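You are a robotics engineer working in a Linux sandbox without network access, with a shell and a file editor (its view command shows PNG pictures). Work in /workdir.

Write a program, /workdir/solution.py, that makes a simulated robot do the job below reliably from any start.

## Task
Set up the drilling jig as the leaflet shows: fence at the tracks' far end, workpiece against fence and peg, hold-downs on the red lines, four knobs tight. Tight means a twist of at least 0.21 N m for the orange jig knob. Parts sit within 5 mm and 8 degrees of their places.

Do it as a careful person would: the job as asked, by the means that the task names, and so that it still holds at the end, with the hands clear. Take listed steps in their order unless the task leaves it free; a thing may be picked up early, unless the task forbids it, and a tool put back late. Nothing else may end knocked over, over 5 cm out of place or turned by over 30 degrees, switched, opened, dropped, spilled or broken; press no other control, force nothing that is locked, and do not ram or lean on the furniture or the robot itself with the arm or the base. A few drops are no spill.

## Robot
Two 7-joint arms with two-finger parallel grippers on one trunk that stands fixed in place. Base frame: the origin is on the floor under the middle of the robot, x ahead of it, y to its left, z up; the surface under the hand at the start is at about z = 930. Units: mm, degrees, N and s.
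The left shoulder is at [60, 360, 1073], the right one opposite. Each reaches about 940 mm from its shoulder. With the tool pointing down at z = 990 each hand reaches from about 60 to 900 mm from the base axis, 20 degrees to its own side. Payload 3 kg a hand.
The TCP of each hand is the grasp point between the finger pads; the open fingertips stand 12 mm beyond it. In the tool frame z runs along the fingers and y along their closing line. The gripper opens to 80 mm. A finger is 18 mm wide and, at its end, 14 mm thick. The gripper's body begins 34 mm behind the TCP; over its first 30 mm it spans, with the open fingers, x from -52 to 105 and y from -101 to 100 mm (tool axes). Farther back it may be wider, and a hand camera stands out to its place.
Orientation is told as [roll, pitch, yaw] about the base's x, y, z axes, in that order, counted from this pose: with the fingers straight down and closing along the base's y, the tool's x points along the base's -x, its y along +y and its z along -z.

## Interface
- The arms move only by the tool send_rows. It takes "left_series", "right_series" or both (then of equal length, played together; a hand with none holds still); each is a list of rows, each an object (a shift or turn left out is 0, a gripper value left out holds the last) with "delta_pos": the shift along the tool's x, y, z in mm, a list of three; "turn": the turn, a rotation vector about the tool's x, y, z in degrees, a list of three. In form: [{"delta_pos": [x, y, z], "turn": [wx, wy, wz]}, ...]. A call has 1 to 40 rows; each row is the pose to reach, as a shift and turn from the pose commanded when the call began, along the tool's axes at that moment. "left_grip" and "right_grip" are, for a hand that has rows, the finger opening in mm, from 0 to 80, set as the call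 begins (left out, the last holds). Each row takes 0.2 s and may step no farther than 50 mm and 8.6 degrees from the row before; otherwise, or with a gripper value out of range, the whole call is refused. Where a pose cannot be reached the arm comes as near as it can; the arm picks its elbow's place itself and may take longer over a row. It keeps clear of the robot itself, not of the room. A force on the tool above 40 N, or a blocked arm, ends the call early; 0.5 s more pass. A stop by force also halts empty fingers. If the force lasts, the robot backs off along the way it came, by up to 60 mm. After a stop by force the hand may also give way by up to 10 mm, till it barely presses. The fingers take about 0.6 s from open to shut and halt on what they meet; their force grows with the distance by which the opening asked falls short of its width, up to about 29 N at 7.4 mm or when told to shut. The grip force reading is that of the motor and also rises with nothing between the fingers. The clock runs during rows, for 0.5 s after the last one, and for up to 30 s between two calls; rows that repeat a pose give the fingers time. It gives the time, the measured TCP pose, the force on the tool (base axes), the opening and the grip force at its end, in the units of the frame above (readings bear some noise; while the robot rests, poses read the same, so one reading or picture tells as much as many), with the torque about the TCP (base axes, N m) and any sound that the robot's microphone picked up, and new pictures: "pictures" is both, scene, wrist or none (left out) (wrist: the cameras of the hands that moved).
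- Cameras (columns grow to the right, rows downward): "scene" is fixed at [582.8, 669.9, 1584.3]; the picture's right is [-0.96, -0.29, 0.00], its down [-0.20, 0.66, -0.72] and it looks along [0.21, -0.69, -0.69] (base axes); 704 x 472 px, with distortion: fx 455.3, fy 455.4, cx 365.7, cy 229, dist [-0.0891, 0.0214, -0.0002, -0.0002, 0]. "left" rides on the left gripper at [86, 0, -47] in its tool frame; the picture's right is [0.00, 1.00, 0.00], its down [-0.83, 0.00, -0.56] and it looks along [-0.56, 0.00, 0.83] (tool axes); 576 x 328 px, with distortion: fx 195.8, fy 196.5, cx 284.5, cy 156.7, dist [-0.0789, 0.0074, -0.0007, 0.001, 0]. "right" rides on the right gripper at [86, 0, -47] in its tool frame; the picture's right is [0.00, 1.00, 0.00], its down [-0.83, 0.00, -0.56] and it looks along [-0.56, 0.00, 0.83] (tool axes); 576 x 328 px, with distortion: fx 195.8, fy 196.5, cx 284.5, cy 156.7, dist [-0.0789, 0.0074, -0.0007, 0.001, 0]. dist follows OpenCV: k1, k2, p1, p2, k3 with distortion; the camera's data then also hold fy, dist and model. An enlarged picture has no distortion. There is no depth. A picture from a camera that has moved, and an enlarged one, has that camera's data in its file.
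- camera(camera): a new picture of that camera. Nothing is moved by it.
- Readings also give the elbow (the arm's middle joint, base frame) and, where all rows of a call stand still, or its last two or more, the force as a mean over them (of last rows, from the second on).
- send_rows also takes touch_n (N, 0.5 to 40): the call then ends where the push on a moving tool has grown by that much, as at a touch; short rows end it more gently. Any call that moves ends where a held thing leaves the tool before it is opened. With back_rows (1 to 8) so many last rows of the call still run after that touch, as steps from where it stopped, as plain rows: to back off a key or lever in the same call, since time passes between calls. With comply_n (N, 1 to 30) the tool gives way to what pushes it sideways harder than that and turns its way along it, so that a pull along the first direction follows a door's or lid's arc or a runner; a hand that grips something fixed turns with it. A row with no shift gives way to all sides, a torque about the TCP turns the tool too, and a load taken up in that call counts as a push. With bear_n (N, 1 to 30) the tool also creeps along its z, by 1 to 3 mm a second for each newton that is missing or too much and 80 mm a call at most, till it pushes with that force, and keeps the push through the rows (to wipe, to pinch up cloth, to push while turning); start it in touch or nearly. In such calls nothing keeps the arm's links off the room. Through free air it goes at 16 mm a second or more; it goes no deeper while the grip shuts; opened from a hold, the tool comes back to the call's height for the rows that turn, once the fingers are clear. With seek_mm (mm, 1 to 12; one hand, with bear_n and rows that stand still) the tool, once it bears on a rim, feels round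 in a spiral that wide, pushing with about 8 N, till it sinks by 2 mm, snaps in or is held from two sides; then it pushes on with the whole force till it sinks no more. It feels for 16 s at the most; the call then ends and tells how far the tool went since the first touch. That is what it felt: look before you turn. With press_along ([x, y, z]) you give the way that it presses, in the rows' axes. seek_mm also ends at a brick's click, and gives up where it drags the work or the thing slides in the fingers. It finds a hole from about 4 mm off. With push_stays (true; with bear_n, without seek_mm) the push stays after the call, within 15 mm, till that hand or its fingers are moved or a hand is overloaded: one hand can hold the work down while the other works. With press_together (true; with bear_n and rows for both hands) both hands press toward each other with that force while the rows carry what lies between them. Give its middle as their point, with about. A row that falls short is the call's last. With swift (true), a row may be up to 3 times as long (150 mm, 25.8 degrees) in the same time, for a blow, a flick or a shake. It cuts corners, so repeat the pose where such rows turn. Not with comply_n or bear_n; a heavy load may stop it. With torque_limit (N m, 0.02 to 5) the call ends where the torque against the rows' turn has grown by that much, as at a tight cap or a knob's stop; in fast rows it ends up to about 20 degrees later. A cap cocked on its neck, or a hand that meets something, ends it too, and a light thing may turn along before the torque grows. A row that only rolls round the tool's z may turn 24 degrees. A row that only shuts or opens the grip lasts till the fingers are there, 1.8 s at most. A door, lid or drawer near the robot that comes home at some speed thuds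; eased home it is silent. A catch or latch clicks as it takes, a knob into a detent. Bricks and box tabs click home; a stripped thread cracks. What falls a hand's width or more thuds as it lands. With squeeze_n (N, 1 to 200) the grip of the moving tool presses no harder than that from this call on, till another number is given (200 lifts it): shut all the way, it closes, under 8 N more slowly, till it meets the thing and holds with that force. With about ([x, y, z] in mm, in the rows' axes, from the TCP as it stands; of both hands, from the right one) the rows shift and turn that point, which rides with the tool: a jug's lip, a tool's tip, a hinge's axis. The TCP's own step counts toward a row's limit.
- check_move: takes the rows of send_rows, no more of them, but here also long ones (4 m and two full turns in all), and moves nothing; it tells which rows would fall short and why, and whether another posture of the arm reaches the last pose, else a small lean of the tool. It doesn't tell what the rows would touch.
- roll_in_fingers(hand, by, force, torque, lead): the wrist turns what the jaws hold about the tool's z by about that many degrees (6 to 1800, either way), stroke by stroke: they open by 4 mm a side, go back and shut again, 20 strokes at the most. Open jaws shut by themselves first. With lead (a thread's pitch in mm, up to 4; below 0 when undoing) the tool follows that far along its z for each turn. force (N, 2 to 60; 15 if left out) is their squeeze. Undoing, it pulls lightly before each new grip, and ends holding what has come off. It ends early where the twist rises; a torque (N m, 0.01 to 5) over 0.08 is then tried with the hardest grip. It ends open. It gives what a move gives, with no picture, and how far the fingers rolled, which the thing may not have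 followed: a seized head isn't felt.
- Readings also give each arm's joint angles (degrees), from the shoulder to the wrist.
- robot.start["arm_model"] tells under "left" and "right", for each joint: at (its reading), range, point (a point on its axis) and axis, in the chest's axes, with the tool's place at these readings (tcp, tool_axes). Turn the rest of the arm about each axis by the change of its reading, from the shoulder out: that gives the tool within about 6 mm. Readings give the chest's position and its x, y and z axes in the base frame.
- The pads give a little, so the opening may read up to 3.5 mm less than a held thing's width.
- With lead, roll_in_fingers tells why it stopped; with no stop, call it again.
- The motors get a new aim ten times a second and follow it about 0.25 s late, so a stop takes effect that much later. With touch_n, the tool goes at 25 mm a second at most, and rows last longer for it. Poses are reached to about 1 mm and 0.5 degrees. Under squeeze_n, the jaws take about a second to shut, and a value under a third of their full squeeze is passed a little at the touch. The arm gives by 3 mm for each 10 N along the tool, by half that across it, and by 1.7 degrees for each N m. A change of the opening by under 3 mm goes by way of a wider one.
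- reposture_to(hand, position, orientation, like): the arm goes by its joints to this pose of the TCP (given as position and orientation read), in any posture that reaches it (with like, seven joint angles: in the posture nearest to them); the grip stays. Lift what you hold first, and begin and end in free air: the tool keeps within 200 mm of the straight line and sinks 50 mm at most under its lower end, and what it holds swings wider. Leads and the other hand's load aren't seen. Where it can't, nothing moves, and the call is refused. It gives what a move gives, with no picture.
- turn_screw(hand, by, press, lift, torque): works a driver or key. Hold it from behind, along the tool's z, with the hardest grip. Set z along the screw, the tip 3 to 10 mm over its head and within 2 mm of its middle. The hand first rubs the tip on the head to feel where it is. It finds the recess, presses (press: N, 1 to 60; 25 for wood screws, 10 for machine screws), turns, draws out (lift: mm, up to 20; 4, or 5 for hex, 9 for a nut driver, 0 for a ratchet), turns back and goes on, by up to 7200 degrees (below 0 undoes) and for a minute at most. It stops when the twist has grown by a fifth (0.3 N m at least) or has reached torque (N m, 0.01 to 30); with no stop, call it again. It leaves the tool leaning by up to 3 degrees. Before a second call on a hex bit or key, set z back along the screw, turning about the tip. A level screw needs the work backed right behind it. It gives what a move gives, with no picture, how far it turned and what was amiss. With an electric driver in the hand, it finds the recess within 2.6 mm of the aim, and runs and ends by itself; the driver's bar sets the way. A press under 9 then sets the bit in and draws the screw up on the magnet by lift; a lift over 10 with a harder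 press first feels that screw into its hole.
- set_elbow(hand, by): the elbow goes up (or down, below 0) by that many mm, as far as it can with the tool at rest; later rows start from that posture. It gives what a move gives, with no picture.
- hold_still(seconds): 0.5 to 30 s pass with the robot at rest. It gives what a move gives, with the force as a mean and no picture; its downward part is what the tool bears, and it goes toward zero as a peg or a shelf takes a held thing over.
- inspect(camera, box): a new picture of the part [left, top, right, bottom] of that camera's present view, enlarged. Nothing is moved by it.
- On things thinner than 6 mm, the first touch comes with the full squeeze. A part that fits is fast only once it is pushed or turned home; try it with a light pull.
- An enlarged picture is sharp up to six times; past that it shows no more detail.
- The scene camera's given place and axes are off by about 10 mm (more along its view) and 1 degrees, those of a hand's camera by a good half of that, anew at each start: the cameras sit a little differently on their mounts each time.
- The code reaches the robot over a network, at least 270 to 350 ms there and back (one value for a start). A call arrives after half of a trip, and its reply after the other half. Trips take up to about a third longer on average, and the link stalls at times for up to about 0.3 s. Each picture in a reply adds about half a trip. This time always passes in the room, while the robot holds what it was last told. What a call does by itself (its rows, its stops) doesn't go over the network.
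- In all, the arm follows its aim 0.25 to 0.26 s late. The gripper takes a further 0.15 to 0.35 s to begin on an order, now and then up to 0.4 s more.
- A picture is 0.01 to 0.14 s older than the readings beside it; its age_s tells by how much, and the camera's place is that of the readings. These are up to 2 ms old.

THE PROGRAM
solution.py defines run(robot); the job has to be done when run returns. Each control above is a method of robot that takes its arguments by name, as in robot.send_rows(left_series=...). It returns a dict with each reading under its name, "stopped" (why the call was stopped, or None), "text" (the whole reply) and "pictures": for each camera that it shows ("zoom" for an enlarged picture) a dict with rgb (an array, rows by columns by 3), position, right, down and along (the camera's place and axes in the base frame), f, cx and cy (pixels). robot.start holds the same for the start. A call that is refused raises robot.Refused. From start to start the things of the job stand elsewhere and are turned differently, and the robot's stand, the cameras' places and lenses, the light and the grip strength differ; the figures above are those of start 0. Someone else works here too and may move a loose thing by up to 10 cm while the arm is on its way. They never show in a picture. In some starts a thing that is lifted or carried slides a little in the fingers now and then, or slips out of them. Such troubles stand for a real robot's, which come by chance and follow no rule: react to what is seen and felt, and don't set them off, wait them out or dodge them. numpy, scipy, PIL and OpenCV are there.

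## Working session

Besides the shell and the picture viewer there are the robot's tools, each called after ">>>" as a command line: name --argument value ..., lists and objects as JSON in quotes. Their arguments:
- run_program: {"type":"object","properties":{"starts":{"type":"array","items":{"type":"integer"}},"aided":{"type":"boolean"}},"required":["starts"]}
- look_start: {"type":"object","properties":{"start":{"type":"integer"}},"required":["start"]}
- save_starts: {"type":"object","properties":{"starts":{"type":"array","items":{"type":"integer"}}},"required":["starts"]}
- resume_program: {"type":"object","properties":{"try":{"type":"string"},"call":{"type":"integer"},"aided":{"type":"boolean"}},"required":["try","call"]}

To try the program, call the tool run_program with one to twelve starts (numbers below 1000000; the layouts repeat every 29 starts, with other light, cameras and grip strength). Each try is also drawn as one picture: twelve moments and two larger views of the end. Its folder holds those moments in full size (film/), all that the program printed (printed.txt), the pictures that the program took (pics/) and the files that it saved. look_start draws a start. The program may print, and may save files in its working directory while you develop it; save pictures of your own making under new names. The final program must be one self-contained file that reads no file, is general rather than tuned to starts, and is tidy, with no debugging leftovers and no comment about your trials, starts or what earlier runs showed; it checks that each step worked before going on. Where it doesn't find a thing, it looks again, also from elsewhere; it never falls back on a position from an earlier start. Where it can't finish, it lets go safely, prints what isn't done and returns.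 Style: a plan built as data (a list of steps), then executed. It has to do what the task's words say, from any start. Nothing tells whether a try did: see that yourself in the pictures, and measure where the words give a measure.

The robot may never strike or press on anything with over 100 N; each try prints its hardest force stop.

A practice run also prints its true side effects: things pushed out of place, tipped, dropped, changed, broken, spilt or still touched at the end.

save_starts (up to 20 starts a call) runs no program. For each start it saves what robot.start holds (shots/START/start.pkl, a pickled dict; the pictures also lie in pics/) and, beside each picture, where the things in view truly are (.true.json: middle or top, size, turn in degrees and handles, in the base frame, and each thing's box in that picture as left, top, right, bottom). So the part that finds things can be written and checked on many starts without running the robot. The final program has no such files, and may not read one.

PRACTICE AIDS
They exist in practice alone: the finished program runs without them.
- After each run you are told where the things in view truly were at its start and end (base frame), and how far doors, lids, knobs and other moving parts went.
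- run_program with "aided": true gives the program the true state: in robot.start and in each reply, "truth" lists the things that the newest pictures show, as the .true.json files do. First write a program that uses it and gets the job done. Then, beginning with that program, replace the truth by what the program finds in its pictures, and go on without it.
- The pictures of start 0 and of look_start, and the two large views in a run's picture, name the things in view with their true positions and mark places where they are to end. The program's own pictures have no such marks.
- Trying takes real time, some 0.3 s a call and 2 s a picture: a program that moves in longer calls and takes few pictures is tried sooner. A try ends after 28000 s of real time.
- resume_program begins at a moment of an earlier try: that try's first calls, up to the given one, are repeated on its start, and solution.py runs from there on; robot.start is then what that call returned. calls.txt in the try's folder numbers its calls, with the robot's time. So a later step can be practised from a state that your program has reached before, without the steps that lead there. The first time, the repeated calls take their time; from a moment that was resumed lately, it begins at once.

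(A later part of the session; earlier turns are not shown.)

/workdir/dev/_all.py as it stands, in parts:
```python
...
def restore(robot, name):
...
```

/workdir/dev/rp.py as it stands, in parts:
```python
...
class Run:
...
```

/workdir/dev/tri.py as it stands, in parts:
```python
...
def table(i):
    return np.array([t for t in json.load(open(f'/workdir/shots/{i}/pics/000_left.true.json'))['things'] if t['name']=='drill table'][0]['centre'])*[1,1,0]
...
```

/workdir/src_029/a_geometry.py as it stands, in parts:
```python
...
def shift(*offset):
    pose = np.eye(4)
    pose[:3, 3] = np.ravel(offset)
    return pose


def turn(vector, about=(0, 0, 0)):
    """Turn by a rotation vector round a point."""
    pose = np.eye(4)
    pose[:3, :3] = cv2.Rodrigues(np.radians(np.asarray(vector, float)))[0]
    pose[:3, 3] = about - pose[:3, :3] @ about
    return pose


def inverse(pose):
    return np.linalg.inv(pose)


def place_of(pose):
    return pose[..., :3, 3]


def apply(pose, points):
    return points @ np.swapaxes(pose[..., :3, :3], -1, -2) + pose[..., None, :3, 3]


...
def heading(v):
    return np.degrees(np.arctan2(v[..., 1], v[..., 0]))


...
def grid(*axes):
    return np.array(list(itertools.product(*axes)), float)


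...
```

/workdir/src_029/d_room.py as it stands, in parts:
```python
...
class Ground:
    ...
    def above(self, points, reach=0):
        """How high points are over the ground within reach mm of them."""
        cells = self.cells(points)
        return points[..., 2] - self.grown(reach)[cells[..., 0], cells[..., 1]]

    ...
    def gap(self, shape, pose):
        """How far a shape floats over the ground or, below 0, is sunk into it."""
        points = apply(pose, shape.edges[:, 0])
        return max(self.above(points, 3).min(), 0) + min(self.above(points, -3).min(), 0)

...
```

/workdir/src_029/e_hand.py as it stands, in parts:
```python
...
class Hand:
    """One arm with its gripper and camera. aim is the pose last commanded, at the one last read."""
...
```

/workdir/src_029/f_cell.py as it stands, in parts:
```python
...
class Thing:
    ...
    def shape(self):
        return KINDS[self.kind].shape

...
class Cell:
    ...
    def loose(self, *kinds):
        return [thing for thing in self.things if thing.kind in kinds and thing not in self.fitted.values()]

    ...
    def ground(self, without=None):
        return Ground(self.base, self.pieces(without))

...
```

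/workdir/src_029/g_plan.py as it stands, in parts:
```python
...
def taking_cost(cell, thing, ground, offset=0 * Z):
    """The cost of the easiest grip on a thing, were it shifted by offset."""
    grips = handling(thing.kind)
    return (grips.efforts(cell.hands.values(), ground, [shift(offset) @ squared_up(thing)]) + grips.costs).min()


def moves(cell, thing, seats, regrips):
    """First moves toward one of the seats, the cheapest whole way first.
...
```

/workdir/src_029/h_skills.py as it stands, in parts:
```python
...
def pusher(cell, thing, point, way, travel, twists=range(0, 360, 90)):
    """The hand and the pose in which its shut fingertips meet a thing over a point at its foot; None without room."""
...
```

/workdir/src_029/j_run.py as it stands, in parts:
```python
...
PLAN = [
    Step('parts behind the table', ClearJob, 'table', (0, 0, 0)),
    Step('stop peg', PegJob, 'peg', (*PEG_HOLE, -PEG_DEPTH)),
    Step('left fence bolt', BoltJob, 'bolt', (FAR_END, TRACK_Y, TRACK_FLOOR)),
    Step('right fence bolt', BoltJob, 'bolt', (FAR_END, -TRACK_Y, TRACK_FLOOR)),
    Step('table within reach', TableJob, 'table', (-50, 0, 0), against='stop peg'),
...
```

```bash
cd /workdir; cat src/f_cell.py src/b_parts.py
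```

```text
# ---------------------------------------------------------------- knowing where things are

# Hand places in the table's frame for the left hand, mirrored for the right: x, y, z, twist, lean.
CALIBRATION_STATIONS = [((-110, -70, 112, 0, 0, 0), [(30, -100, 0), (-80, -100, 0), (-80, 100, 0)]),
                        ((-90, 130, 112, 0, 0, 0), [(30, 100, 0), (-80, 100, 0)]),
                        ((-30, 150, 110, -95, 0, 0), [(50, 90, 0), (-80, 100, 0)]),
                        ((40, 10, 122, -185, 22, 0), [(50, 90, 0), (50, -100, 0)])]
SURVEY_STATIONS = [[(-1, (40, 30, 140, -180, 25, 0)), (-1, (60, 290, 150, -180, 25, 0)), (-1, (-130, 290, 150, -180, 25, 0)),
                    (1, (-190, 30, 150, -180, 25, 0)), (1, (-130, 290, 150, -180, 25, 0)), (1, (60, 290, 150, -180, 25, 0))],
                   [(side, (x, y, 125, -165, 25, 0)) for side in (1, -1)
                    for x, y in ((90, 90), (90, 220), (60, 400), (-60, 450), (-60, 240), (-190, 430), (-200, 170), (-70, 60))]]


@dataclass(eq=False)
class Thing:
    kind: str
    pose: np.ndarray
    views: list     # pictures that show it where it lies
    score: float

    @property
    def shape(self):
        return KINDS[self.kind].shape

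    @property
    def middle(self):
        return apply(self.pose, self.shape.middle[None])[0]


class Cell:
    """The two hands and what is known of the table and the parts."""

    def __init__(self, robot):
        self.hands = {1: Hand(robot, 'left', 1), -1: Hand(robot, 'right', -1)}
        self.table = self.sighted = shift(730, 0, 930 - BENCH)      # as last measured, and as last seen whole
        self.refusal, self.calibrated, self.table_drawn = robot.Refused, False, False
        self.base = self.board = self.last_lost = self.last_grip = None
        self.failed_grips, self.used_stages = [], []
        self.things, self.fitted = [], {}       # fitted: the thing in the jig for each step's name
        self.anchor_board()

    def anchor_board(self):
        self.board = (board_shape(), self.table)
        self.base = Ground(self.table[2, 3] + BENCH, [self.board, *bounds(self.table)]).grown(0)

    def loose(self, *kinds):
        return [thing for thing in self.things if thing.kind in kinds and thing not in self.fitted.values()]

    def missing(self, kind):
        return KINDS[kind].count - sum(thing.kind == kind for thing in self.things)

    def wanted(self, kind):
        """How many of a kind are missing, or were seen so poorly that they may be something else."""
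        return self.missing(kind) + sum(thing.score < FOUND + .08 for thing in self.loose(kind))

    def on_table(self, thing, apron=0):
        """Whether a thing lies on the table, or up to apron mm in front of it."""
        x, y, _ = apply(inverse(self.table), thing.middle[None])[0]
        return -120 - apron < x < 120 and abs(y) < 150 + apron / 5

    def forget(self, thing):
        self.last_lost = thing.middle
        self.things = [other for other in self.things if other is not thing]
        self.fitted = {name: other for name, other in self.fitted.items() if other is not thing}

    def parts(self, without=None):
        """Shapes and poses of the things that are not in a hand."""
        away = [without, *(hand.load for hand in self.hands.values())]
        return [(thing.shape, thing.pose) for thing in self.things if thing not in away]

    def pieces(self, without=None, near=None):
        """The table and the parts, or only those near a point."""
        parts = self.parts(without)
        if near is not None:
            parts = [(shape, pose) for shape, pose in parts
                     if np.linalg.norm(apply(pose, shape.edges[::9, 0]) - near, axis=1).min() < 130]
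        return [(TABLE, self.table), *parts]

    def ground(self, without=None):
        return Ground(self.base, self.pieces(without))

    def wariness(self, hand, tools):
        """What tool poses cost for being like grips that went wrong in this step, or by the same hand."""
        costs = np.zeros(tools.shape[:-2])
        for tool in (tool for failed, tool in self.failed_grips if failed is hand):
            apart = np.linalg.norm(apply(tools, FINGERS[::12]) - apply(tool, FINGERS[::12]), axis=-1).mean(-1)
            costs += 3 + 8 * np.exp(-(apart / 12) ** 2)
        return costs

    def repetition(self, stage):
        """What a resting pose costs for being like those that the part has had in this step."""
        return 6 * sum(distance(stage, used)[0] < 30 and abs(stage[2, 2] - used[2, 2]) < .1 for used in self.used_stages)

    def park(self, hand):
        if not hand.parked:
            hand.travel(self.ground(), hand.rest)

    def go(self, hand, goal, gap=None):
        """Bring a hand to a pose, the other one out of the way first."""
        self.park(self.hands[-hand.side])
        hand.travel(self.ground(), goal, gap)

    def visit(self, side, station):
        hand = self.hands[side]
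        self.go(hand, hand.within_reach(self.table @ tool_pose(np.multiply(station, (1, side, 1, side, 1, side)))), WIDE_OPEN)
        return hand

    # ---- the table

    def move_table(self, pose):
        """Note a new pose of the table, and of what is on it."""
        for thing in self.fitted.values():
            thing.pose, thing.views = pose @ inverse(self.table) @ thing.pose, []
        self.table = pose

    def fit_table(self, view, pose):
        """The table's pose near a given one, and its score. Few edges cross the tracks, so several shifts that way are tried."""
        fits = [fit([view], TABLE, pose @ shift(along * X), (2, 2, .01, .01, .01, .5), (6, 4, 3, 2, 1.2, 1, 1), self.parts())
                for along in span(10, 5)]
        return max(fits, key=lambda result: result[1] - .002 * distance(result[0], pose)[0])

    def find_table(self):
        """Search for the table: the first time from where the hands are, later from over its near edge."""
        poses = [self.table @ turn(yaw * Z) for yaw in span(24, 4)]
        stations = [None] * (not self.calibrated) + [(-160, 40, 145, -175, 25, 0), (-190, 40, 155, 0, 0, 0)]
        for station, side in itertools.product(stations, self.hands):
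            view = (self.visit(side, station) if station else self.hands[side]).look()
            spread = (30, 30, .01, .01, .01, 5) if self.calibrated else (30, 30, 20, 1, 1, 5)
            fits = [fit([view], TABLE, pose, spread, (12, 8, 6, 4, 3, 2))
                    for _, pose in search(view, TABLE, poses, grid(span(160, 6), span(200, 6), [0]), 6)[:2]]
            if self.calibrated:
                fits = [self.fit_table(view, pose) for pose in (self.table, *(pose for pose, _ in fits))]
            pose, score = best(fits)
            if score > FOUND:
                self.sighted = shift(*pose[:2, 3], self.table[2, 3]) @ turn(heading(pose[:, 0]) * Z)
                return self.move_table(self.sighted)
        raise Trouble('the table is not in sight')

    def calibrate_cameras(self):
        """Find the table, feel how high it is, and look at it from several sides with each hand."""
        self.find_table()
        self.anchor_board()
        self.table[2, 3] = self.feel_table(self.hands[1])
        for side, hand in self.hands.items():
            wide, close, hues = [], [], []
            for station, marks in CALIBRATION_STATIONS:
                wide.append(self.visit(side, station).look())
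                pixels = wide[-1].project(apply(self.table, grid(span(80, 20), span(60, 20), [0])))[0]
                hues.append(sample(wide[-1].colour, pixels[wide[-1].shows(pixels)])[:, 1:])
                close += [hand.look(point, 110) for point in apply(self.table, np.array(marks) * (1, side, 1))]
            hand.cast = np.median(np.concatenate(hues), 0)
            self.table, scores = calibrate(wide + close, calibrate_roughly(wide, self.table))
            if np.median(scores) < FOUND:
                raise Trouble(f"the {hand.name} camera's pictures of the table do not agree")
        self.anchor_board()
        self.sighted, self.calibrated = self.table, True

    def feel_table(self, hand):
        over = self.table @ tool_pose((-50, 0, 22, 0, 0, 0))
        self.go(hand, over, 0)
        if not hand.slide(shift(-25 * Z) @ over, 1, touch_n=3):
            raise Trouble('the table is not where it was seen')
        return hand.at[2, 3] - 12.3

    def refit_table(self, view):
        """The table stands free, so it is measured again before it is relied on.

        Edges of parts can pass for those that cross the tracks, so a shift that way needs a look at its near edge.
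        """
        pose, score = self.fit_table(view, self.table)
        if score > FOUND / 2 and abs(difference(self.sighted, pose)[0]) < 2:
            self.move_table(pose)
        else:
            self.find_table()

    # ---- the parts

    def survey(self, kinds=KINDS, near=None):
        """Look round the bench for parts, first near a point; where some are still missing, again from closer."""
        for thorough, stations in enumerate(SURVEY_STATIONS):
            if near is not None:
                x, y, _ = apply(inverse(self.table), near[None])[0]
                stations = sorted(stations, key=lambda s: np.hypot(s[1][0] + 40 - x, s[0] * s[1][1] - y))
            for side, station in stations:
                if not any(self.wanted(kind) for kind in kinds) and (thorough or near is not None or not kinds):
                    return
                self.scan(self.visit(side, station), kinds)

    def scan(self, hand, kinds):
        """Enlarge each patch of a part's colour that isn't known yet, and try the part's outline on it."""
        wide, eye = hand.look(), place_of(hand.at @ hand.mount)
        for kind in (kind for kind in KINDS if kind in kinds):
            size, ground = KINDS[kind].size, self.ground()
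            places = blobs(wide, kind, [(MARKINGS, self.table), (wide.gripper, wide.tool), *self.parts()], ground)
            places = [place for place in places
                      if unit(eye - place)[2] > .64 and on_bench(apply(inverse(self.table), place[None])[0])]
            for place in places[:self.wanted(kind) + 3]:
                if any(shape.depth(apply(inverse(pose), place[None]))[0] > -3 for shape, pose in self.parts()):
                    continue
                view = hand.look(place, size + 40)
                pose, score = locate(kind, [view], place, 10 + size / 5, ground, self.pieces(near=place))
                if score > FOUND:
                    self.enter(Thing(kind, pose, [view], score * view.outline(KINDS[kind].shape, pose).share))

    def enter(self, new):
        """Add a thing; of two in one place, and of too many, the worst seen one goes."""
        self.things.append(new)
        rivals = [thing for thing in self.loose(*KINDS)
                  if np.linalg.norm(thing.middle - new.middle) < 10 + (thing.kind == new.kind) * KINDS[new.kind].size / 8]
        if len(rivals) > 1 or self.missing(new.kind) < 0:
            self.forget(min(rivals if len(rivals) > 1 else self.loose(new.kind), key=lambda thing: thing.score))

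    def vantage(self, hand, ground, point, range_, near):
        """The cost and the tool pose of a good look at a point, with little turning from the pose near."""
        tools = []
        for twist, lean in grid(span(180, 30), (0, 15, 30)):
            tool = turn((hand.settings(near)[3] + twist) * Z) @ DOWN @ turn(lean * Y)
            tools.append(hand.within_reach(shift(point - place_of(tool @ hand.mount @ shift(range_ * Z))) @ tool))
        lifts = np.maximum(12 - hand.headroom(ground, np.array(tools), WIDE_OPEN), 0)
        tools = np.array([shift(lift * Z) @ tool for lift, tool in zip(lifts, tools)])
        cameras = tools @ hand.mount
        sights = place_of(cameras) - point
        slant, aside = (np.degrees(np.arccos(np.clip(dot(unit(sights), axis), -1, 1))) for axis in (Z, -cameras[:, :3, 2]))
        blocked = (ground.above(point + sights[:, None] * np.linspace(.1, .6, 26)[:, None], 2) < 0).any(1)
        turns = np.array([abs(hand.settings(tool)[3] - hand.settings(near)[3]) for tool in tools])
        costs = hand.strain(shift(-Z) @ tools) + turns / 40 + 15 * blocked + np.linalg.norm(sights, axis=1) / 15
        costs += (slant / 28) ** 3 + np.maximum(12 - slant, 0) / 4 + (aside / 20) ** 2 + 1000 * (tools[:, 2, 3] > CEILING)
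        return costs.min(), tools[costs.argmin()]

    def view_of(self, point, size, thing=None, hand=None, near=None):
        """Go and take an enlarged picture of a point, with the named hand if it can."""
        ground, options = self.ground(thing), []
        for each in self.hands.values():
            cost, tool = self.vantage(each, ground, point, max(140, size * .55), each.aim if near is None else near)
            options.append((cost + 4 * each.parked - 20 * (each is hand), tool, each))
        _, tool, hand = min(options, key=lambda option: option[0])
        self.go(hand, hand.within_reach(tool), WIDE_OPEN)
        return hand.look(point, size)

    def relocate(self, thing, hand=None, near=None):
        """Measure a loose thing from nearby, and again if it has moved; if it is gone, forget it and look round."""
        kind, size = thing.kind, KINDS[thing.kind].size
        for _ in range(3):
            before = thing.middle
            view = self.view_of(before, size + 30, thing, hand, near)
            others = self.pieces(thing, before)
            place = (before, 8 + size / 10, self.ground(thing), others, thing.pose)
            pose, score = locate(kind, [view], *place)
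            if score < FOUND:
                self.forget(thing)
                self.scan(view.hand, [kind])
                return False
            if thing.views:
                joint, agreed = locate(kind, [view, thing.views[0]], *place)
                pose = joint if agreed > .8 * score else pose
            if kind == 'fence':
                pose = self.find_ends(view, pose, others)
            thing.pose, thing.views, thing.score = pose, [view], score
            if np.linalg.norm(thing.middle - before) < 8:
                break
            thing.views = []
        return True

    def find_ends(self, view, pose, others):
        """The fence's long edges don't tell where it lies along them; its ends and holes do."""
        shape = KINDS['fence'].shape
        _, pose = search(view, shape, [pose], np.outer(span(120, 3), pose[:3, 1]), 3, others)[0]
        ends = [view.hand.look(point, 100) for point in apply(pose, grid([0], (-105, 105), [25]))]
        return fit(ends, shape, pose, RESTING, (4, 3, 2, 1.2, .8, .7), others)[0]

    def confirm(self, thing, hand):
        """A last look from just above a thing, before the fingers go down."""
        view, others = hand.look(thing.middle, KINDS[thing.kind].size + 15), self.pieces(thing, thing.middle)
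        (pose, _), (_, score) = (fit(views, thing.shape, thing.pose, RESTING / (3, 3, 1, 1, 1, 3), (4, 3, 2, 1.2, .8, .7), others)
                                 for views in ([view, *thing.views], [view]))
        if score < .7 * FOUND:
            raise Trouble(f'the {thing.kind} has been moved')
        thing.pose = pose @ turn(-difference(thing.pose, pose)[5] * (thing.kind == 'peg') * Z)

    def measure(self, thing, reach=12):
        """Measure a thing in the jig, and the table with it, from a second side if need be; False if it isn't there."""
        top = apply(thing.pose, thing.shape.corners)[:, 2].max()
        point, near = np.r_[thing.middle[:2], max(top - 10, thing.middle[2])], None
        for _ in range(2):
            view = self.view_of(point, KINDS[thing.kind].size + reach, thing, near=near)
            self.refit_table(view.hand.look(point, 220))
            others = self.pieces(thing, point)
            poses = [turn(yaw * Z, place_of(thing.pose)) @ thing.pose for yaw in span(30, 10)]
            starts = search(view, thing.shape, poses, grid(span(reach, 1.5), span(6, 1.5), [0]), 1.5, others)
            fits = [fit([view], thing.shape, pose, RESTING / (2, 2, 1, 1, 1, 2), (3, 2, 1.2, .8, .7, .7), others)
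                    for pose in (thing.pose, *(pose for _, pose in starts[:2]))]
            pose, score = best(fits)
            thing.score = score * coloured(view, thing.kind, pose)
            if thing.score > FOUND:
                thing.pose, thing.views = pose, [view]
                return True
            near = turn(150 * Z, place_of(view.tool)) @ view.tool
        return False

    def check_load(self, hand):
        """Look at how the thing sits in the fingers. It counts as slid or swung only if that fits clearly better."""
        thing, pose = hand.load, hand.at @ hand.held
        closing, frame = hand.at[:3, 1], hand.at.copy()
        frame[:3, 2] = unit(pose[:3, 2] - closing * (pose[:3, 2] @ closing) + .01 * frame[:3, 2])
        frame[:3, 0] = np.cross(closing, frame[:3, 2])
        view = hand.look(apply(pose, thing.shape.middle[None])[0], KINDS[thing.kind].size + 25)
        spin, reaches = 10 if thing.kind == 'bolt' else .1, (6, 4, 3, 2, 1.2, .8, .7, .7)
        firm, score = fit([view], thing.shape, pose, (.15, .15, .15, .15, .3, spin), reaches[3:], frame=frame)
        options = [(score, firm if thing.kind == 'bolt' else pose)]
        swung = [(turn(swing * closing, place_of(frame)), 3, reaches, .23) for swing in (0, 4, -4, 10, -10)]
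        sunk = [(shift(sag * unit(closing * closing[2] - Z)), .5, reaches[2:], .2) for sag in (4, 8)]
        for start, play, steps, doubt in [(np.eye(4), .5, reaches, .2), *swung, *sunk]:
            slid, score = fit([view], thing.shape, start @ pose, (4, .3, 4, .3, play, spin), steps, frame=frame)
            options.append((score - doubt, slid))
        hand.held = inverse(hand.at) @ max(options, key=lambda option: option[0])[1]


# ---------------------------------------------------------------- the jig's measures
# The table's frame lies in the middle of its top, x along the tracks toward their far end.
# A part's frame lies in the middle of its foot, z up as it stands in the jig.

# A material's hues (red against green, green against blue) beside the table top's: from, to, width.
HUES = dict(blue=((-.22, -.38), (-.8, -1.1), .2), orange=((.47, .36), (.72, 1.1), .11), red=((.55, .08), (.8, .2), .14),
            cherry=((.28, .14), (.37, .22), .07), walnut=((.15, .03), (.22, .09), .05),
            steel=((-.075, -.125), (-.035, -.11), .035))
TONES = [None, *HUES]
BENCH, BOARD, TRACK_FLOOR = -48, -36, -10.5
TRACK_Y, TRACK_ENTRY, TRACK_END, RED_LINE = 100, -120, 97.5, 20
PEG_HOLE, PEG_DEPTH = (48, 73.3), 20
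BOLT_LENGTH, BOLT_HEAD, PITCH, CLAMP_HEIGHT = 49, 12, 1.25, 32
FAR_END = TRACK_END - BOLT_HEAD


def table_shape():
    shape = Shape(pitch=6).prism(rectangle(-120, 120, -150, 150), BOARD, 0)
    shape.ring(circle(8.4, *PEG_HOLE, 12), 0, Z, rim=0)
    for y in (TRACK_Y, -TRACK_Y):
        shape.stripe((TRACK_ENTRY + 2, y, 0), (TRACK_END - 2, y, 0), 13, 'blue')
        for side in (1, -1):
            shape.stripe((RED_LINE, y + side * 15, .2), (RED_LINE, y + side * 47, .2), 1.28, 'red')
            shape.line((TRACK_END, y + side * 7, 0), (TRACK_END, y + side * 13, 0), Z, X, tone='blue')
    return shape


def knob_shape():
    star = circle(lambda a: 15.6 - 1.75 * np.cos(6 * a), corners=72)
    cores = [star[np.add.outer([k, k + 24, k + 48], [-3, -1, 1, 3]).ravel()] for k in (6, 18)]
    shape = Shape('orange', 3, .1).prism(star, 8.5, 21.9, cores).prism(circle(10), 0, 8.5)
    return shape.ring(circle(4.7, corners=12), 21.9, Z, rim=0).ring(circle(4.4, corners=12), 0, -Z, rim=0)


def bolt_shape():
    head = np.array([(12, -6.6), (12, 6.6), (9.1, 9.5), (-9.1, 9.5), (-12, 6.6), (-12, -6.6), (-9.1, -9.5), (9.1, -9.5)])
    shape = Shape(None, 2.5, .15).prism(head, 0, 5.9).prism(circle(3.88, corners=16), 5.9, BOLT_LENGTH - 1, lid=False)
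    return shape.ring(circle(3.15, corners=16), BOLT_LENGTH + .1, Z)


def hold_down_shape():
    shape = Shape('blue', 3, .1).prism(rectangle(-32, 49.8, -12, 12), 19.8, 31.7)
    shape.prism(rectangle(-32, -20.3, -12, 12), .2, 19.8)
    return shape.ring(circle(5.05, corners=12), 31.7, Z, rim=0).ring(circle(5.05, corners=12), 19.8, -Z, rim=0)


def fence_shape():
    shape = Shape('walnut', 6, .3).prism(rectangle(-25, 25, -140, 140), 0, 32)
    for y, (z, face) in itertools.product((TRACK_Y, -TRACK_Y), ((32, Z), (0, -Z))):
        shape.ring(circle(5.2, 0, y, 12), z, face, rim=0)
    return shape


def table_markings():
    """The table's sides, tracks and red lines, which have the colours of parts."""
    shape = Shape()
    for side in (1, -1):
        shape.block(rectangle(-120, 120, side * 150 - .5, side * 150 + .5), BOARD, 0)
        shape.block(rectangle(side * 120 - .5, side * 120 + .5, -150, 150), BOARD, 0)
        shape.block(rectangle(TRACK_ENTRY, TRACK_END, side * TRACK_Y - 13, side * TRACK_Y + 13), -1, 0)
        shape.block(rectangle(RED_LINE - 1.3, RED_LINE + 1.3, side * TRACK_Y - 48, side * TRACK_Y + 48), -1, 0)
    return shape


TABLE, MARKINGS = table_shape(), table_markings()


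@dataclass
class Kind:
    shape: Shape
    tone: str
    count: int
    rests: list         # (how it can lie, the yaws worth trying)
    leanings: list      # the same for when it has fallen against something
    doubt: float = .12  # how much better a leaning pose must fit than a flat one

    @property
    def size(self):
        return np.linalg.norm(np.ptp(self.shape.corners, axis=0))


def lying(axis, angles, period, step):
    return [(turn(angle * axis), np.arange(0, period, step)) for angle in angles]


KINDS = dict(
    fence=Kind(fence_shape(), 'walnut', 1, lying(X, [0], 180, 3), lying(Y, (20, 40, 65, 90), 360, 3) + lying(X, (7, 14), 360, 3)),
    work=Kind(Shape('cherry', 5, .4).prism(rectangle(-28, 28, -65, 65), 0, 20), 'cherry', 1, lying(X, [0], 180, 5),
              lying(Y, (20, 40, 65, 90), 360, 5) + lying(X, (12, 25), 360, 5)),
    hold=Kind(hold_down_shape(), 'blue', 2,
              lying(Y, (25, 12, 0, -16, -90), 360, 10) + lying(X, (30, -30, 60, -60, 90, -90, 180), 360, 10),
              lying(Y, (50, -50, 90), 360, 10) + lying(X, (135, -135), 360, 10), .02),
    knob=Kind(knob_shape(), 'orange', 4, lying(Y, (0, 180), 60, 12) + lying(Y, (56, 90), 360, 12),
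              lying(Y, (25, 125, 155), 360, 12)),
    peg=Kind(Shape('red', 2.5, .4).prism(circle(8), 0, 45), 'red', 1, lying(Y, [0], 1, 1) + lying(Y, [90], 180, 10),
             lying(Y, (35, 65), 360, 10)),
    bolt=Kind(bolt_shape(), 'steel', 4, lying(X, [0], 180, 12) + lying(X, [98], 360, 9) + lying(Y, [101], 360, 9),
              lying(X, (30, 65, 130), 360, 9)))


@functools.lru_cache(32)
def gripper_shape(gap):
    shape = Shape().block(rectangle(-30, 30, -101, 101), -100, -34)
    for side in (1, -1):
        for x, y0, y1, z0, z1 in ((10, 0, 15, -8, 12.5), (11, 3, 21, -21, -8), (12, 0, 28, -34, -21)):
            shape.block(rectangle(-x, x, *sorted(side * (gap / 2 + np.array([y0, y1])))), z0, z1)
    return shape
```

```bash
cd /workdir; cat src/e_hand.py
```

```text
# ---------------------------------------------------------------- moving

DOWN = np.diag([-1., 1, -1, 1])     # the tool with its fingers straight down, closing along the base's y
WIDE_OPEN = 80
FULL_REACH = 711                    # from the shoulder to the wrist, short of a straight elbow
UPPER_ARM, FOREARM = 327, 393
CRANK = np.radians(12.1)            # the forearm's axis points so far under the line from elbow to wrist
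CEILING = 1135                      # the hand stays under what hangs over the bench


def tool_pose(settings):
    """The tool's pose from its place, its twist about the vertical and its lean toward x and y."""
    x, y, z, twist, lean_x, lean_y = settings
    return shift(x, y, z) @ turn((lean_y, -lean_x, 0)) @ turn(twist * Z) @ DOWN


def between(a, b, mm, degrees):
    """Even steps from pose a to pose b, without a."""
    step = difference(a, b)
    count = int(max(distance(a, b) / (mm, degrees))) + 1
    return [moved(a, step * (k + 1) / count) for k in range(count)]


class Hand:
    """One arm with its gripper and camera. aim is the pose last commanded, at the one last read."""

    def __init__(self, robot, name, side):
        self.robot, self.name, self.side = robot, name, side
        self.shoulder = np.array([60, 360 * side, 1073])
        self.rest = tool_pose((400, 420 * side, 1120, 0, 0, 0))
        self.lens = {key: robot.start['pictures'][name][key] for key in ('f', 'cx', 'cy', 'dist')}
        self.mount, self.cast = MOUNT, np.float32([.1, .12])
        self.load = self.held = None        # the thing in the fingers, and its pose in the tool's frame
        self.source = None                  # the tool's pose when it took that thing
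        self.read(robot.start)
        self.aim = self.at

    def read(self, reply):
        position, angles, self.gap, self.force, self.moment, self.elbow = (
            np.array(reply[f'{self.name}_{key}'], float)[()]
            for key in ('position', 'orientation', 'finger_gap', 'force', 'moment', 'elbow'))
        self.at = shift(position) @ turn(Rotation.from_euler('xyz', angles, degrees=True).as_rotvec(degrees=True)) @ DOWN

    @property
    def parked(self):
        return distance(self.aim, self.rest)[0] < 30

    def posture(self, tools):
        """For tool poses, with the elbow up: the wrist's place from the shoulder and its roll, bend and spin."""
        axis = tools[..., :3, 2]
        wrist = arm = place_of(tools) - 207 * axis - self.shoulder
        for _ in range(2):
            reach, aside = np.linalg.norm(wrist, axis=-1, keepdims=True), unit(np.cross(Z, wrist))
            dip = np.arccos(np.clip((reach ** 2 + FOREARM ** 2 - UPPER_ARM ** 2) / (2 * FOREARM * reach), -1, 1)) + CRANK
            forearm = np.cos(dip) * unit(wrist) + np.sin(dip) * np.cross(aside, unit(wrist))
            out = unit(forearm - dot(forearm, axis)[..., None] * axis)
            wrist = arm - 88 * out
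        roll, bend, spin = np.degrees([np.arctan2(dot(axis, aside), dot(axis, np.cross(aside, forearm))),
                                       np.arccos(np.clip(dot(forearm, axis), -1, 1)),
                                       np.arctan2(-dot(out, tools[..., :3, 1]), -dot(out, tools[..., :3, 0]))])
        return wrist, roll, bend, wrap(spin + 45 * self.side)

    def settings(self, tool):
        """The reverse of tool_pose, with the twist that the wrist can take."""
        wrist, _, _, spin = self.posture(tool)
        near = heading(wrist) - 45 * self.side + spin
        twist = np.degrees(np.arctan2(-tool[1, 0] - tool[0, 1], tool[1, 1] - tool[0, 0]))
        return np.r_[place_of(tool), near + wrap(twist - near), unit(tool[:2, 2]) * lean_of(tool)]

    def strain(self, tools):
        """What tool poses cost the arm; infinite where it can't take them, or would meet the other, parked one."""
        costs, down = np.full(tools.shape[:-2], np.inf), tools[..., 2, 2] < -.4
        tools = tools[down]
        wrist, roll, bend, spin = self.posture(tools)
        reach, other = np.linalg.norm(wrist, axis=-1), place_of(self.rest)[:2] * (1, -1)
        apart = np.linalg.norm(np.array([place_of(tools), wrist + self.shoulder])[..., :2] - other, axis=-1).min(0)
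        able = (reach <= FULL_REACH) & (bend > 22) & (abs(roll) < 110) & (abs(spin) < 153 - .15 * abs(roll)) & (apart > 290)
        costs[down] = np.where(able, (lean_of(tools) / 20) ** 2 + (roll / 40) ** 2 + (35 / np.maximum(bend, 1)) ** 4
                               + (spin / 130) ** 4 + np.maximum(reach - 700, 0) / 5, np.inf)
        return costs

    def costs(self, ground, tools, gaps):
        """Strain and crowding together."""
        costs = self.strain(tools)
        able = np.isfinite(costs)
        able[able] = ground.above(self.posture(tools[able])[0] + self.shoulder, 14) > 68
        costs[~able] = np.inf
        costs[able] += ground.crowding(tools[able], np.broadcast_to(gaps, able.shape)[able])
        return costs

    def within_reach(self, tool):
        """The pose drawn toward the shoulder as far as needed."""
        for _ in range(4):
            wrist = self.posture(tool)[0]
            tool = shift(-unit(wrist * (1, 1, 0)) * max(np.linalg.norm(wrist) - FULL_REACH - 1, 0)) @ tool
        return tool

    def sweep(self, a, b, mm, degrees):
        """Reachable poses from settings a to settings b, without a."""
        count = int(max(np.linalg.norm((b - a).reshape(2, 3), axis=1) / (mm, degrees))) + 1
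        return [self.within_reach(tool_pose(settings)) for settings in np.linspace(a, b, count + 1)[1:]]

    def rows(self, poses):
        """The poses as steps from the aim, with turns that run on past half a circle."""
        rows, turned = [], np.zeros(3)
        for pose in poses:
            step, vector = difference(self.aim, pose).reshape(2, 3)
            turned = min(vector, vector - 360 * unit(vector), key=lambda option: np.linalg.norm(option - turned))
            rows.append(dict(delta_pos=step.tolist(), turn=turned.tolist()))
        return {f'{self.name}_series': rows}

    def can_follow(self, poses):
        """Ask the robot whether the arm gets through these poses."""
        try:
            return 'fall short' not in self.robot.check_move(**self.rows(poses[::-len(poses) // 40][::-1]))['text']
        except self.robot.Refused:
            return True

    def can_visit(self, *poses):
        stops = [self.settings(pose) for pose in (self.aim, *poses)]
        return self.can_follow([pose for a, b in zip(stops, stops[1:]) for pose in self.sweep(a, b, 100, 25)])

    def follow(self, poses, gap=None, **options):
        """Send the poses as rows; True if a touch or a torque ended the move."""
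        if gap is not None:
            options[f'{self.name}_grip'] = float(min(gap, WIDE_OPEN))
        for first in range(0, len(poses), 40):
            reply = self.robot.send_rows(**self.rows(poses[first:first + 40]), **options)
            self.read(reply)
            stop, last = reply['stopped'], poses[first:first + 40][-1]
            missed = (distance(last, self.at) > (15, 6)).any()
            self.aim = self.at if stop or missed or 'out of reach' in reply['text'] else last
            if self.load and self.gap < 3:
                raise Trouble(f'the {self.load.kind} slipped out of the fingers')
            if stop and 'asked' in stop:
                return True
            if stop or missed:
                raise Trouble(f'the {self.name} hand did not get there: {stop or "out of reach"}')
        return False

    def slide(self, goal, mm=20, **options):
        """Go straight, at mm a row."""
        return self.follow(between(self.aim, goal, mm, 8), **options)

    def settle(self, goal, tolerance=.7):
        """Take up what the joints' friction leaves of a move."""
        points = apply(self.held, self.load.shape.corners) if self.load else grid((-15, 15), (-15, 15), [0])
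        for _ in range(3):
            if np.linalg.norm(apply(self.at, points) - apply(goal, points), axis=1).max() < tolerance:
                break
            if np.linalg.norm(self.force) > 10:
                raise Trouble(f'something is in the way of the {self.name} hand')
            self.follow(between(self.aim, moved(self.aim, .7 * difference(self.at, goal)), 2, 1))
        self.aim = self.at

    def raise_elbow(self):
        """The elbow drifts sideways with each move, which costs the wrist its range."""
        aside = unit(np.cross(Z, self.posture(self.at)[0]))
        if abs((self.elbow - self.shoulder) @ aside) > 55:
            self.read(self.robot.set_elbow(hand=self.name, by=200))
            self.aim = self.at

    def swing(self, ground, goal):
        """Rise, and go by the joints to high over a pose. That undoes a wound-up wrist or shoulder."""
        near = np.linspace(place_of(self.aim), place_of(goal), 8)[:, None] + grid(span(120, 10), span(120, 10), [0])
        height = min((near[..., 2] - ground.above(near)).max(), CEILING - 90) + 130
        start = self.settings(self.aim)
        with contextlib.suppress(Trouble):
            self.follow(self.sweep(start, np.maximum(start, np.r_[start[:2], height, start[3:]]), 20, 8))
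        over = self.within_reach(shift(max(height - goal[2, 3], 0) * Z) @ goal)
        wrist, roll, bend, spin = self.posture(over)
        self.read(self.robot.reposture_to(
            hand=self.name, position=place_of(over).tolist(),
            orientation=Rotation.from_matrix((over @ DOWN)[:3, :3]).as_euler('xyz', degrees=True).tolist(),
            like=np.r_[-self.side * heading(wrist), 0, 0, 110, -self.side * roll, bend, self.side * spin - 45].tolist()))
        self.aim = self.at

    def set_fingers(self, gap):
        self.follow([self.aim], gap)

    def headroom(self, ground, tools, *gaps):
        """How high the hand and its load are over the ground near them."""
        points = [apply(tools, BODY), *(finger_points(tools, np.full(len(tools), gap)) for gap in gaps)]
        if self.load:
            points.append(apply(tools @ self.held, self.load.shape.edges[::2, 0]))
        return ground.above(np.concatenate(points, 1), 12).min(1)

    def route(self, ground, goal, gap):
        """Up, across as low as is safe, and down; gives the way up and the rest."""
        start, end = self.settings(self.aim), self.settings(goal)
        way = np.array([self.aim, *self.sweep(start, end, 35, 7.5)])
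        for _ in range(2):
            need = maximum_filter1d(way[:, 2, 3] + 12 - self.headroom(ground, way, self.gap, gap), 3)
            need = np.minimum(np.maximum.accumulate(need), np.maximum.accumulate(need[::-1])[::-1])
            lifts = np.maximum(np.minimum(need, CEILING) - way[:, 2, 3], 0)
            way = np.array([self.within_reach(shift(lift * Z) @ tool) for lift, tool in zip(lifts, way)])
        across = [pose for a, b in zip(way, way[1:]) for pose in between(a, b, 48, 8.4)]
        up, down = self.sweep(start, self.settings(way[0]), 18, 8), self.sweep(self.settings(way[-1]), end, 18, 8)
        return up, up[-1:] + across + across[-1:] * (len(down) > 1) + down

    def travel(self, ground, goal, gap=None):
        """Go to a pose over whatever lies between, by the joints if the arm can't follow the plain way."""
        for detour in (goal, tool_pose(self.settings(self.aim) * (1, 1, 1, 0, 0, 0)), goal, None):
            up, rest = self.route(ground, goal, self.gap if gap is None else gap)
            if self.can_follow(up + rest):
                break
            if detour is None:
                raise Trouble(f'the {self.name} hand cannot get there')
            with contextlib.suppress(self.robot.Refused):
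                self.swing(ground, detour)
        if gap is not None and abs(gap - self.gap) > 3 and up[-1][2, 3] > self.aim[2, 3] + 3:
            self.follow(up)
            up = []
        self.follow(up + rest, gap)
        self.raise_elbow()

    def look(self, point=None, size=None):
        """The camera's whole picture, or size mm of it round a point."""
        whole = np.array([576, 328])
        box = np.r_[0, 0, whole]
        if point is not None:
            seen = apply(inverse(self.at @ self.mount), point[None])[0]
            flat = seen[:2] / max(seen[2], 20)
            square = min(flat @ flat, 3)
            bent = flat * (1 + self.lens['dist'][0] * square + self.lens['dist'][1] * square ** 2)
            half = np.clip(size * self.lens['f'] / max(seen[2], 20) * np.hypot(1, flat[1]) / whole[1], .17, 1) * whole / 2
            centre = np.clip(self.lens['f'] * bent + (self.lens['cx'], self.lens['cy']), half, whole - half)
            box = np.r_[centre - half, centre + half]
        return View(self.robot.inspect(camera=self.name, box=box.round().astype(int).tolist())['pictures']['zoom'], self)
```

```bash
cd /workdir; for d in runs/*; do s=${d##*start}; s=${s%%_*}; if [ -f $d/state12.pkl ] && [ $((s % 29)) = 24 ]; then echo $d; fi; done; ls runs/030_start198/pics | tail -60 | tr '\n' ' '; tail -150 runs/030_start198/calls.txt | cut -c1-110 | head -60; df -h /workdir | tail -1
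```

```text
runs/025_start140
748_zoom.json 748_zoom.png 751_zoom.json 751_zoom.png 763_zoom.json 763_zoom.png 767_zoom.json 767_zoom.png 770_zoom.json 770_zoom.png 775_zoom.json 775_zoom.png 779_zoom.json 779_zoom.png 785_zoom.json 785_zoom.png 795_zoom.json 795_zoom.png 799_zoom.json 799_zoom.png 803_zoom.json 803_zoom.png 809_zoom.json 809_zoom.png 817_zoom.json 817_zoom.png 820_zoom.json 820_zoom.png 823_zoom.json 823_zoom.png 834_zoom.json 834_zoom.png 838_zoom.json 838_zoom.png 841_zoom.json 841_zoom.png 844_zoom.json 844_zoom.png 847_zoom.json 847_zoom.png 858_zoom.json 858_zoom.png 861_zoom.json 861_zoom.png 864_zoom.json 864_zoom.png 867_zoom.json 867_zoom.png 870_zoom.json 870_zoom.png 882_zoom.json 882_zoom.png 885_zoom.json 885_zoom.png 888_zoom.json 888_zoom.png 891_zoom.json 891_zoom.png 894_zoom.json 894_zoom.png 685 1392.3 s inspect
686 1398.5 s check_move
687 1400.9 s send_rows
688 1401.3 s inspect
689 1402.9 s check_move
690 1404.6 s send_rows
691 1405.0 s inspect
692 1407.6 s check_move
693 1414.7 s send_rows
694 1416.1 s set_elbow
695 1416.5 s check_move
696 1418.2 s send_rows
697 1419.3 s send_rows
698 1420.5 s reposture_to
699 1421.6 s send_rows
700 1423.0 s reposture_to
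701 1423.5 s check_move
702 1429.8 s send_rows
703 1430.2 s inspect
704 1433.0 s check_move
705 1435.5 s send_rows
706 1435.8 s inspect
707 1438.2 s check_move
708 1441.1 s send_rows
709 1441.5 s inspect
710 1453.1 s check_move
711 1460.2 s send_rows
712 1460.7 s check_move
713 1464.1 s send_rows
714 1464.5 s inspect
715 1472.8 s check_move
716 1473.3 s check_move
717 1475.8 s send_rows
718 1476.1 s inspect
719 1478.8 s send_rows
720 1480.8 s send_rows
721 1482.7 s send_rows
722 1483.1 s check_move
723 1486.1 s send_rows
724 1486.4 s inspect
725 1488.3 s send_rows
726 1489.4 s send_rows
727 1490.4 s send_rows
728 1491.6 s send_rows
729 1494.8 s send_rows
730 1496.3 s send_rows
731 1497.9 s check_move
732 1499.2 s send_rows
733 1502.5 s send_rows
734 1502.9 s inspect
735 1512.4 s check_move
736 1515.9 s send_rows
737 1516.3 s inspect
738 1525.0 s check_move
739 1525.5 s check_move
740 1527.8 s send_rows
741 1528.1 s inspect
742 1530.9 s send_rows
743 1532.3 s send_rows
744 1534.2 s send_rows
/dev/vda        252G   14G   68G  17% /
```

```bash
cd /workdir/dev; cat > t40.py <<'EOF'
import rp,sys,time
from rp import *
Hand.can_follow=lambda *a:True
R_=Run.__new__(Run); R_.quiet=True; R_.n=0; R_.truth=[]; rp.R=R_
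cell,_=restore(R_,'/workdir/runs/025_start140/state12.pkl'); step=PLAN[12]; job=step.job(cell,step)
print('table',place_of(cell.table),heading(cell.table[:,0]))
for t in cell.things: print(t.kind, place_of(inverse(cell.table)@t.pose).round(), round(heading((inverse(cell.table)@t.pose)[:,0])))
w=cell.loose('work')[0]
z=w.pose[2,3]
for yaw in (0,90):
  w.pose=shift(694,-210,z)@turn(yaw*Z)
  g=cell.ground(w)
  print(yaw,'rel',place_of(inverse(cell.table)@w.pose).round(), 'gap',g.gap(w.shape,w.pose), 'cost',taking_cost(cell,w,g), len(moves(cell,w,job.seats,3)))
EOF
python3 t40.py; cd ..; python3 - <<'EOF'
from PIL import Image
import glob,os
fs=sorted(glob.glob('/workdir/runs/030_start198/pics/*_zoom.png'),key=lambda f:int(os.path.basename(f).split('_')[0]))
print([int(os.path.basename(f).split('_')[0]) for f in fs][-70:])
EOF
```

```text
table [709.91 -10.7  978.1 ] -0.5552129082762601
fence [86.  1. -0.] -180
work [ -53. -209.  -36.] 91
hold [  60. -272.  -42.] -38
hold [ -90. -345.  -41.] -178
knob [ 84. 100.  32.] -3
knob [  84. -100.   32.] 180
knob [ -72. -399.  -48.] 14
knob [ -92. -285.  -36.] 61
bolt [ 19. 100. -11.] -2
peg [ 48.  73. -20.] -59
bolt [  85. -100.  -11.] -22
bolt [ 85.  99. -11.] -24
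bolt [  19. -100.  -11.] 0
0 rel [ -14. -199.  -36.] gap -35.75328941873488 cost 0.1869020161652537 30
90 rel [ -14. -199.  -36.] gap 0 cost inf 0
[511, 514, 517, 520, 523, 527, 528, 531, 535, 543, 554, 555, 599, 600, 619, 622, 625, 629, 637, 648, 649, 660, 661, 664, 668, 672, 680, 689, 690, 701, 702, 713, 714, 717, 722, 726, 735, 736, 740, 745, 748, 751, 763, 767, 770, 775, 779, 785, 795, 799, 803, 809, 817, 820, 823, 834, 838, 841, 844, 847, 858, 861, 864, 867, 870, 882, 885, 888, 891, 894]
```

```bash
cd /workdir/dev; cat >> t40.py <<'EOF'
thing=w; ground=g
points = apply(thing.pose, thing.shape.edges[:, 0]); middle=points.mean(0)
for travel, angle in grid((30, 45, 70, 100, 140, 180), (0,90,180,270)):
    way, aside = turn(angle * Z)[:3, :2].T
    back = ((points - middle) @ way)[abs((points - middle) @ aside) < 10].min()
    point = np.r_[(middle + back * way)[:2], points[:,2].min()]
    free = ground.above(points + np.linspace(4, travel, 12)[:, None, None] * way, -1).min() > -2
    cost = max(taking_cost(cell, thing, ground, part * way) for part in (travel - 8, travel))
    print(travel,angle,free,round(cost,1),bool(pusher(cell, thing, point, way, travel)))
EOF
python3 t40.py | tail -24; export OMP_NUM_THREADS=1 OPENBLAS_NUM_THREADS=1; (timeout 500 python3 t31.py 101 50 work:flat > /tmp/c1.txt 2>&1 &) ; timeout 500 python3 t31.py 102 25 fence:flat hold > /tmp/c2.txt 2>&1; cat /tmp/c1.txt /tmp/c2.txt
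```

```text
30.0 0.0 False inf True
30.0 90.0 False inf True
30.0 180.0 True inf False
30.0 270.0 False 0.2 False
45.0 0.0 False inf True
45.0 90.0 False inf True
45.0 180.0 True inf False
45.0 270.0 False 0.2 False
70.0 0.0 False inf True
70.0 90.0 False inf True
70.0 180.0 True inf False
70.0 270.0 False 0.2 False
100.0 0.0 False inf True
100.0 90.0 False inf False
100.0 180.0 True 3.0 False
100.0 270.0 False 0.2 False
140.0 0.0 False 8.0 False
140.0 90.0 False inf False
140.0 180.0 True 0.4 False
140.0 270.0 False 0.2 False
180.0 0.0 False 4.2 False
180.0 90.0 False inf False
180.0 180.0 True 0.5 False
180.0 270.0 False 0.2 False
   FAIL 025_start124 12 at [-194. -282.] z 930 table [711.  40.] yaw 1 []
work flat 49 / 50 38 s
fence flat 25 / 25 6 s
hold norm 25 / 25 60 s
   FAIL 025_start135 14 at [134. 171.] z 942 table [712.  40.] yaw 141 []
hold back 24 / 25 366 s
```

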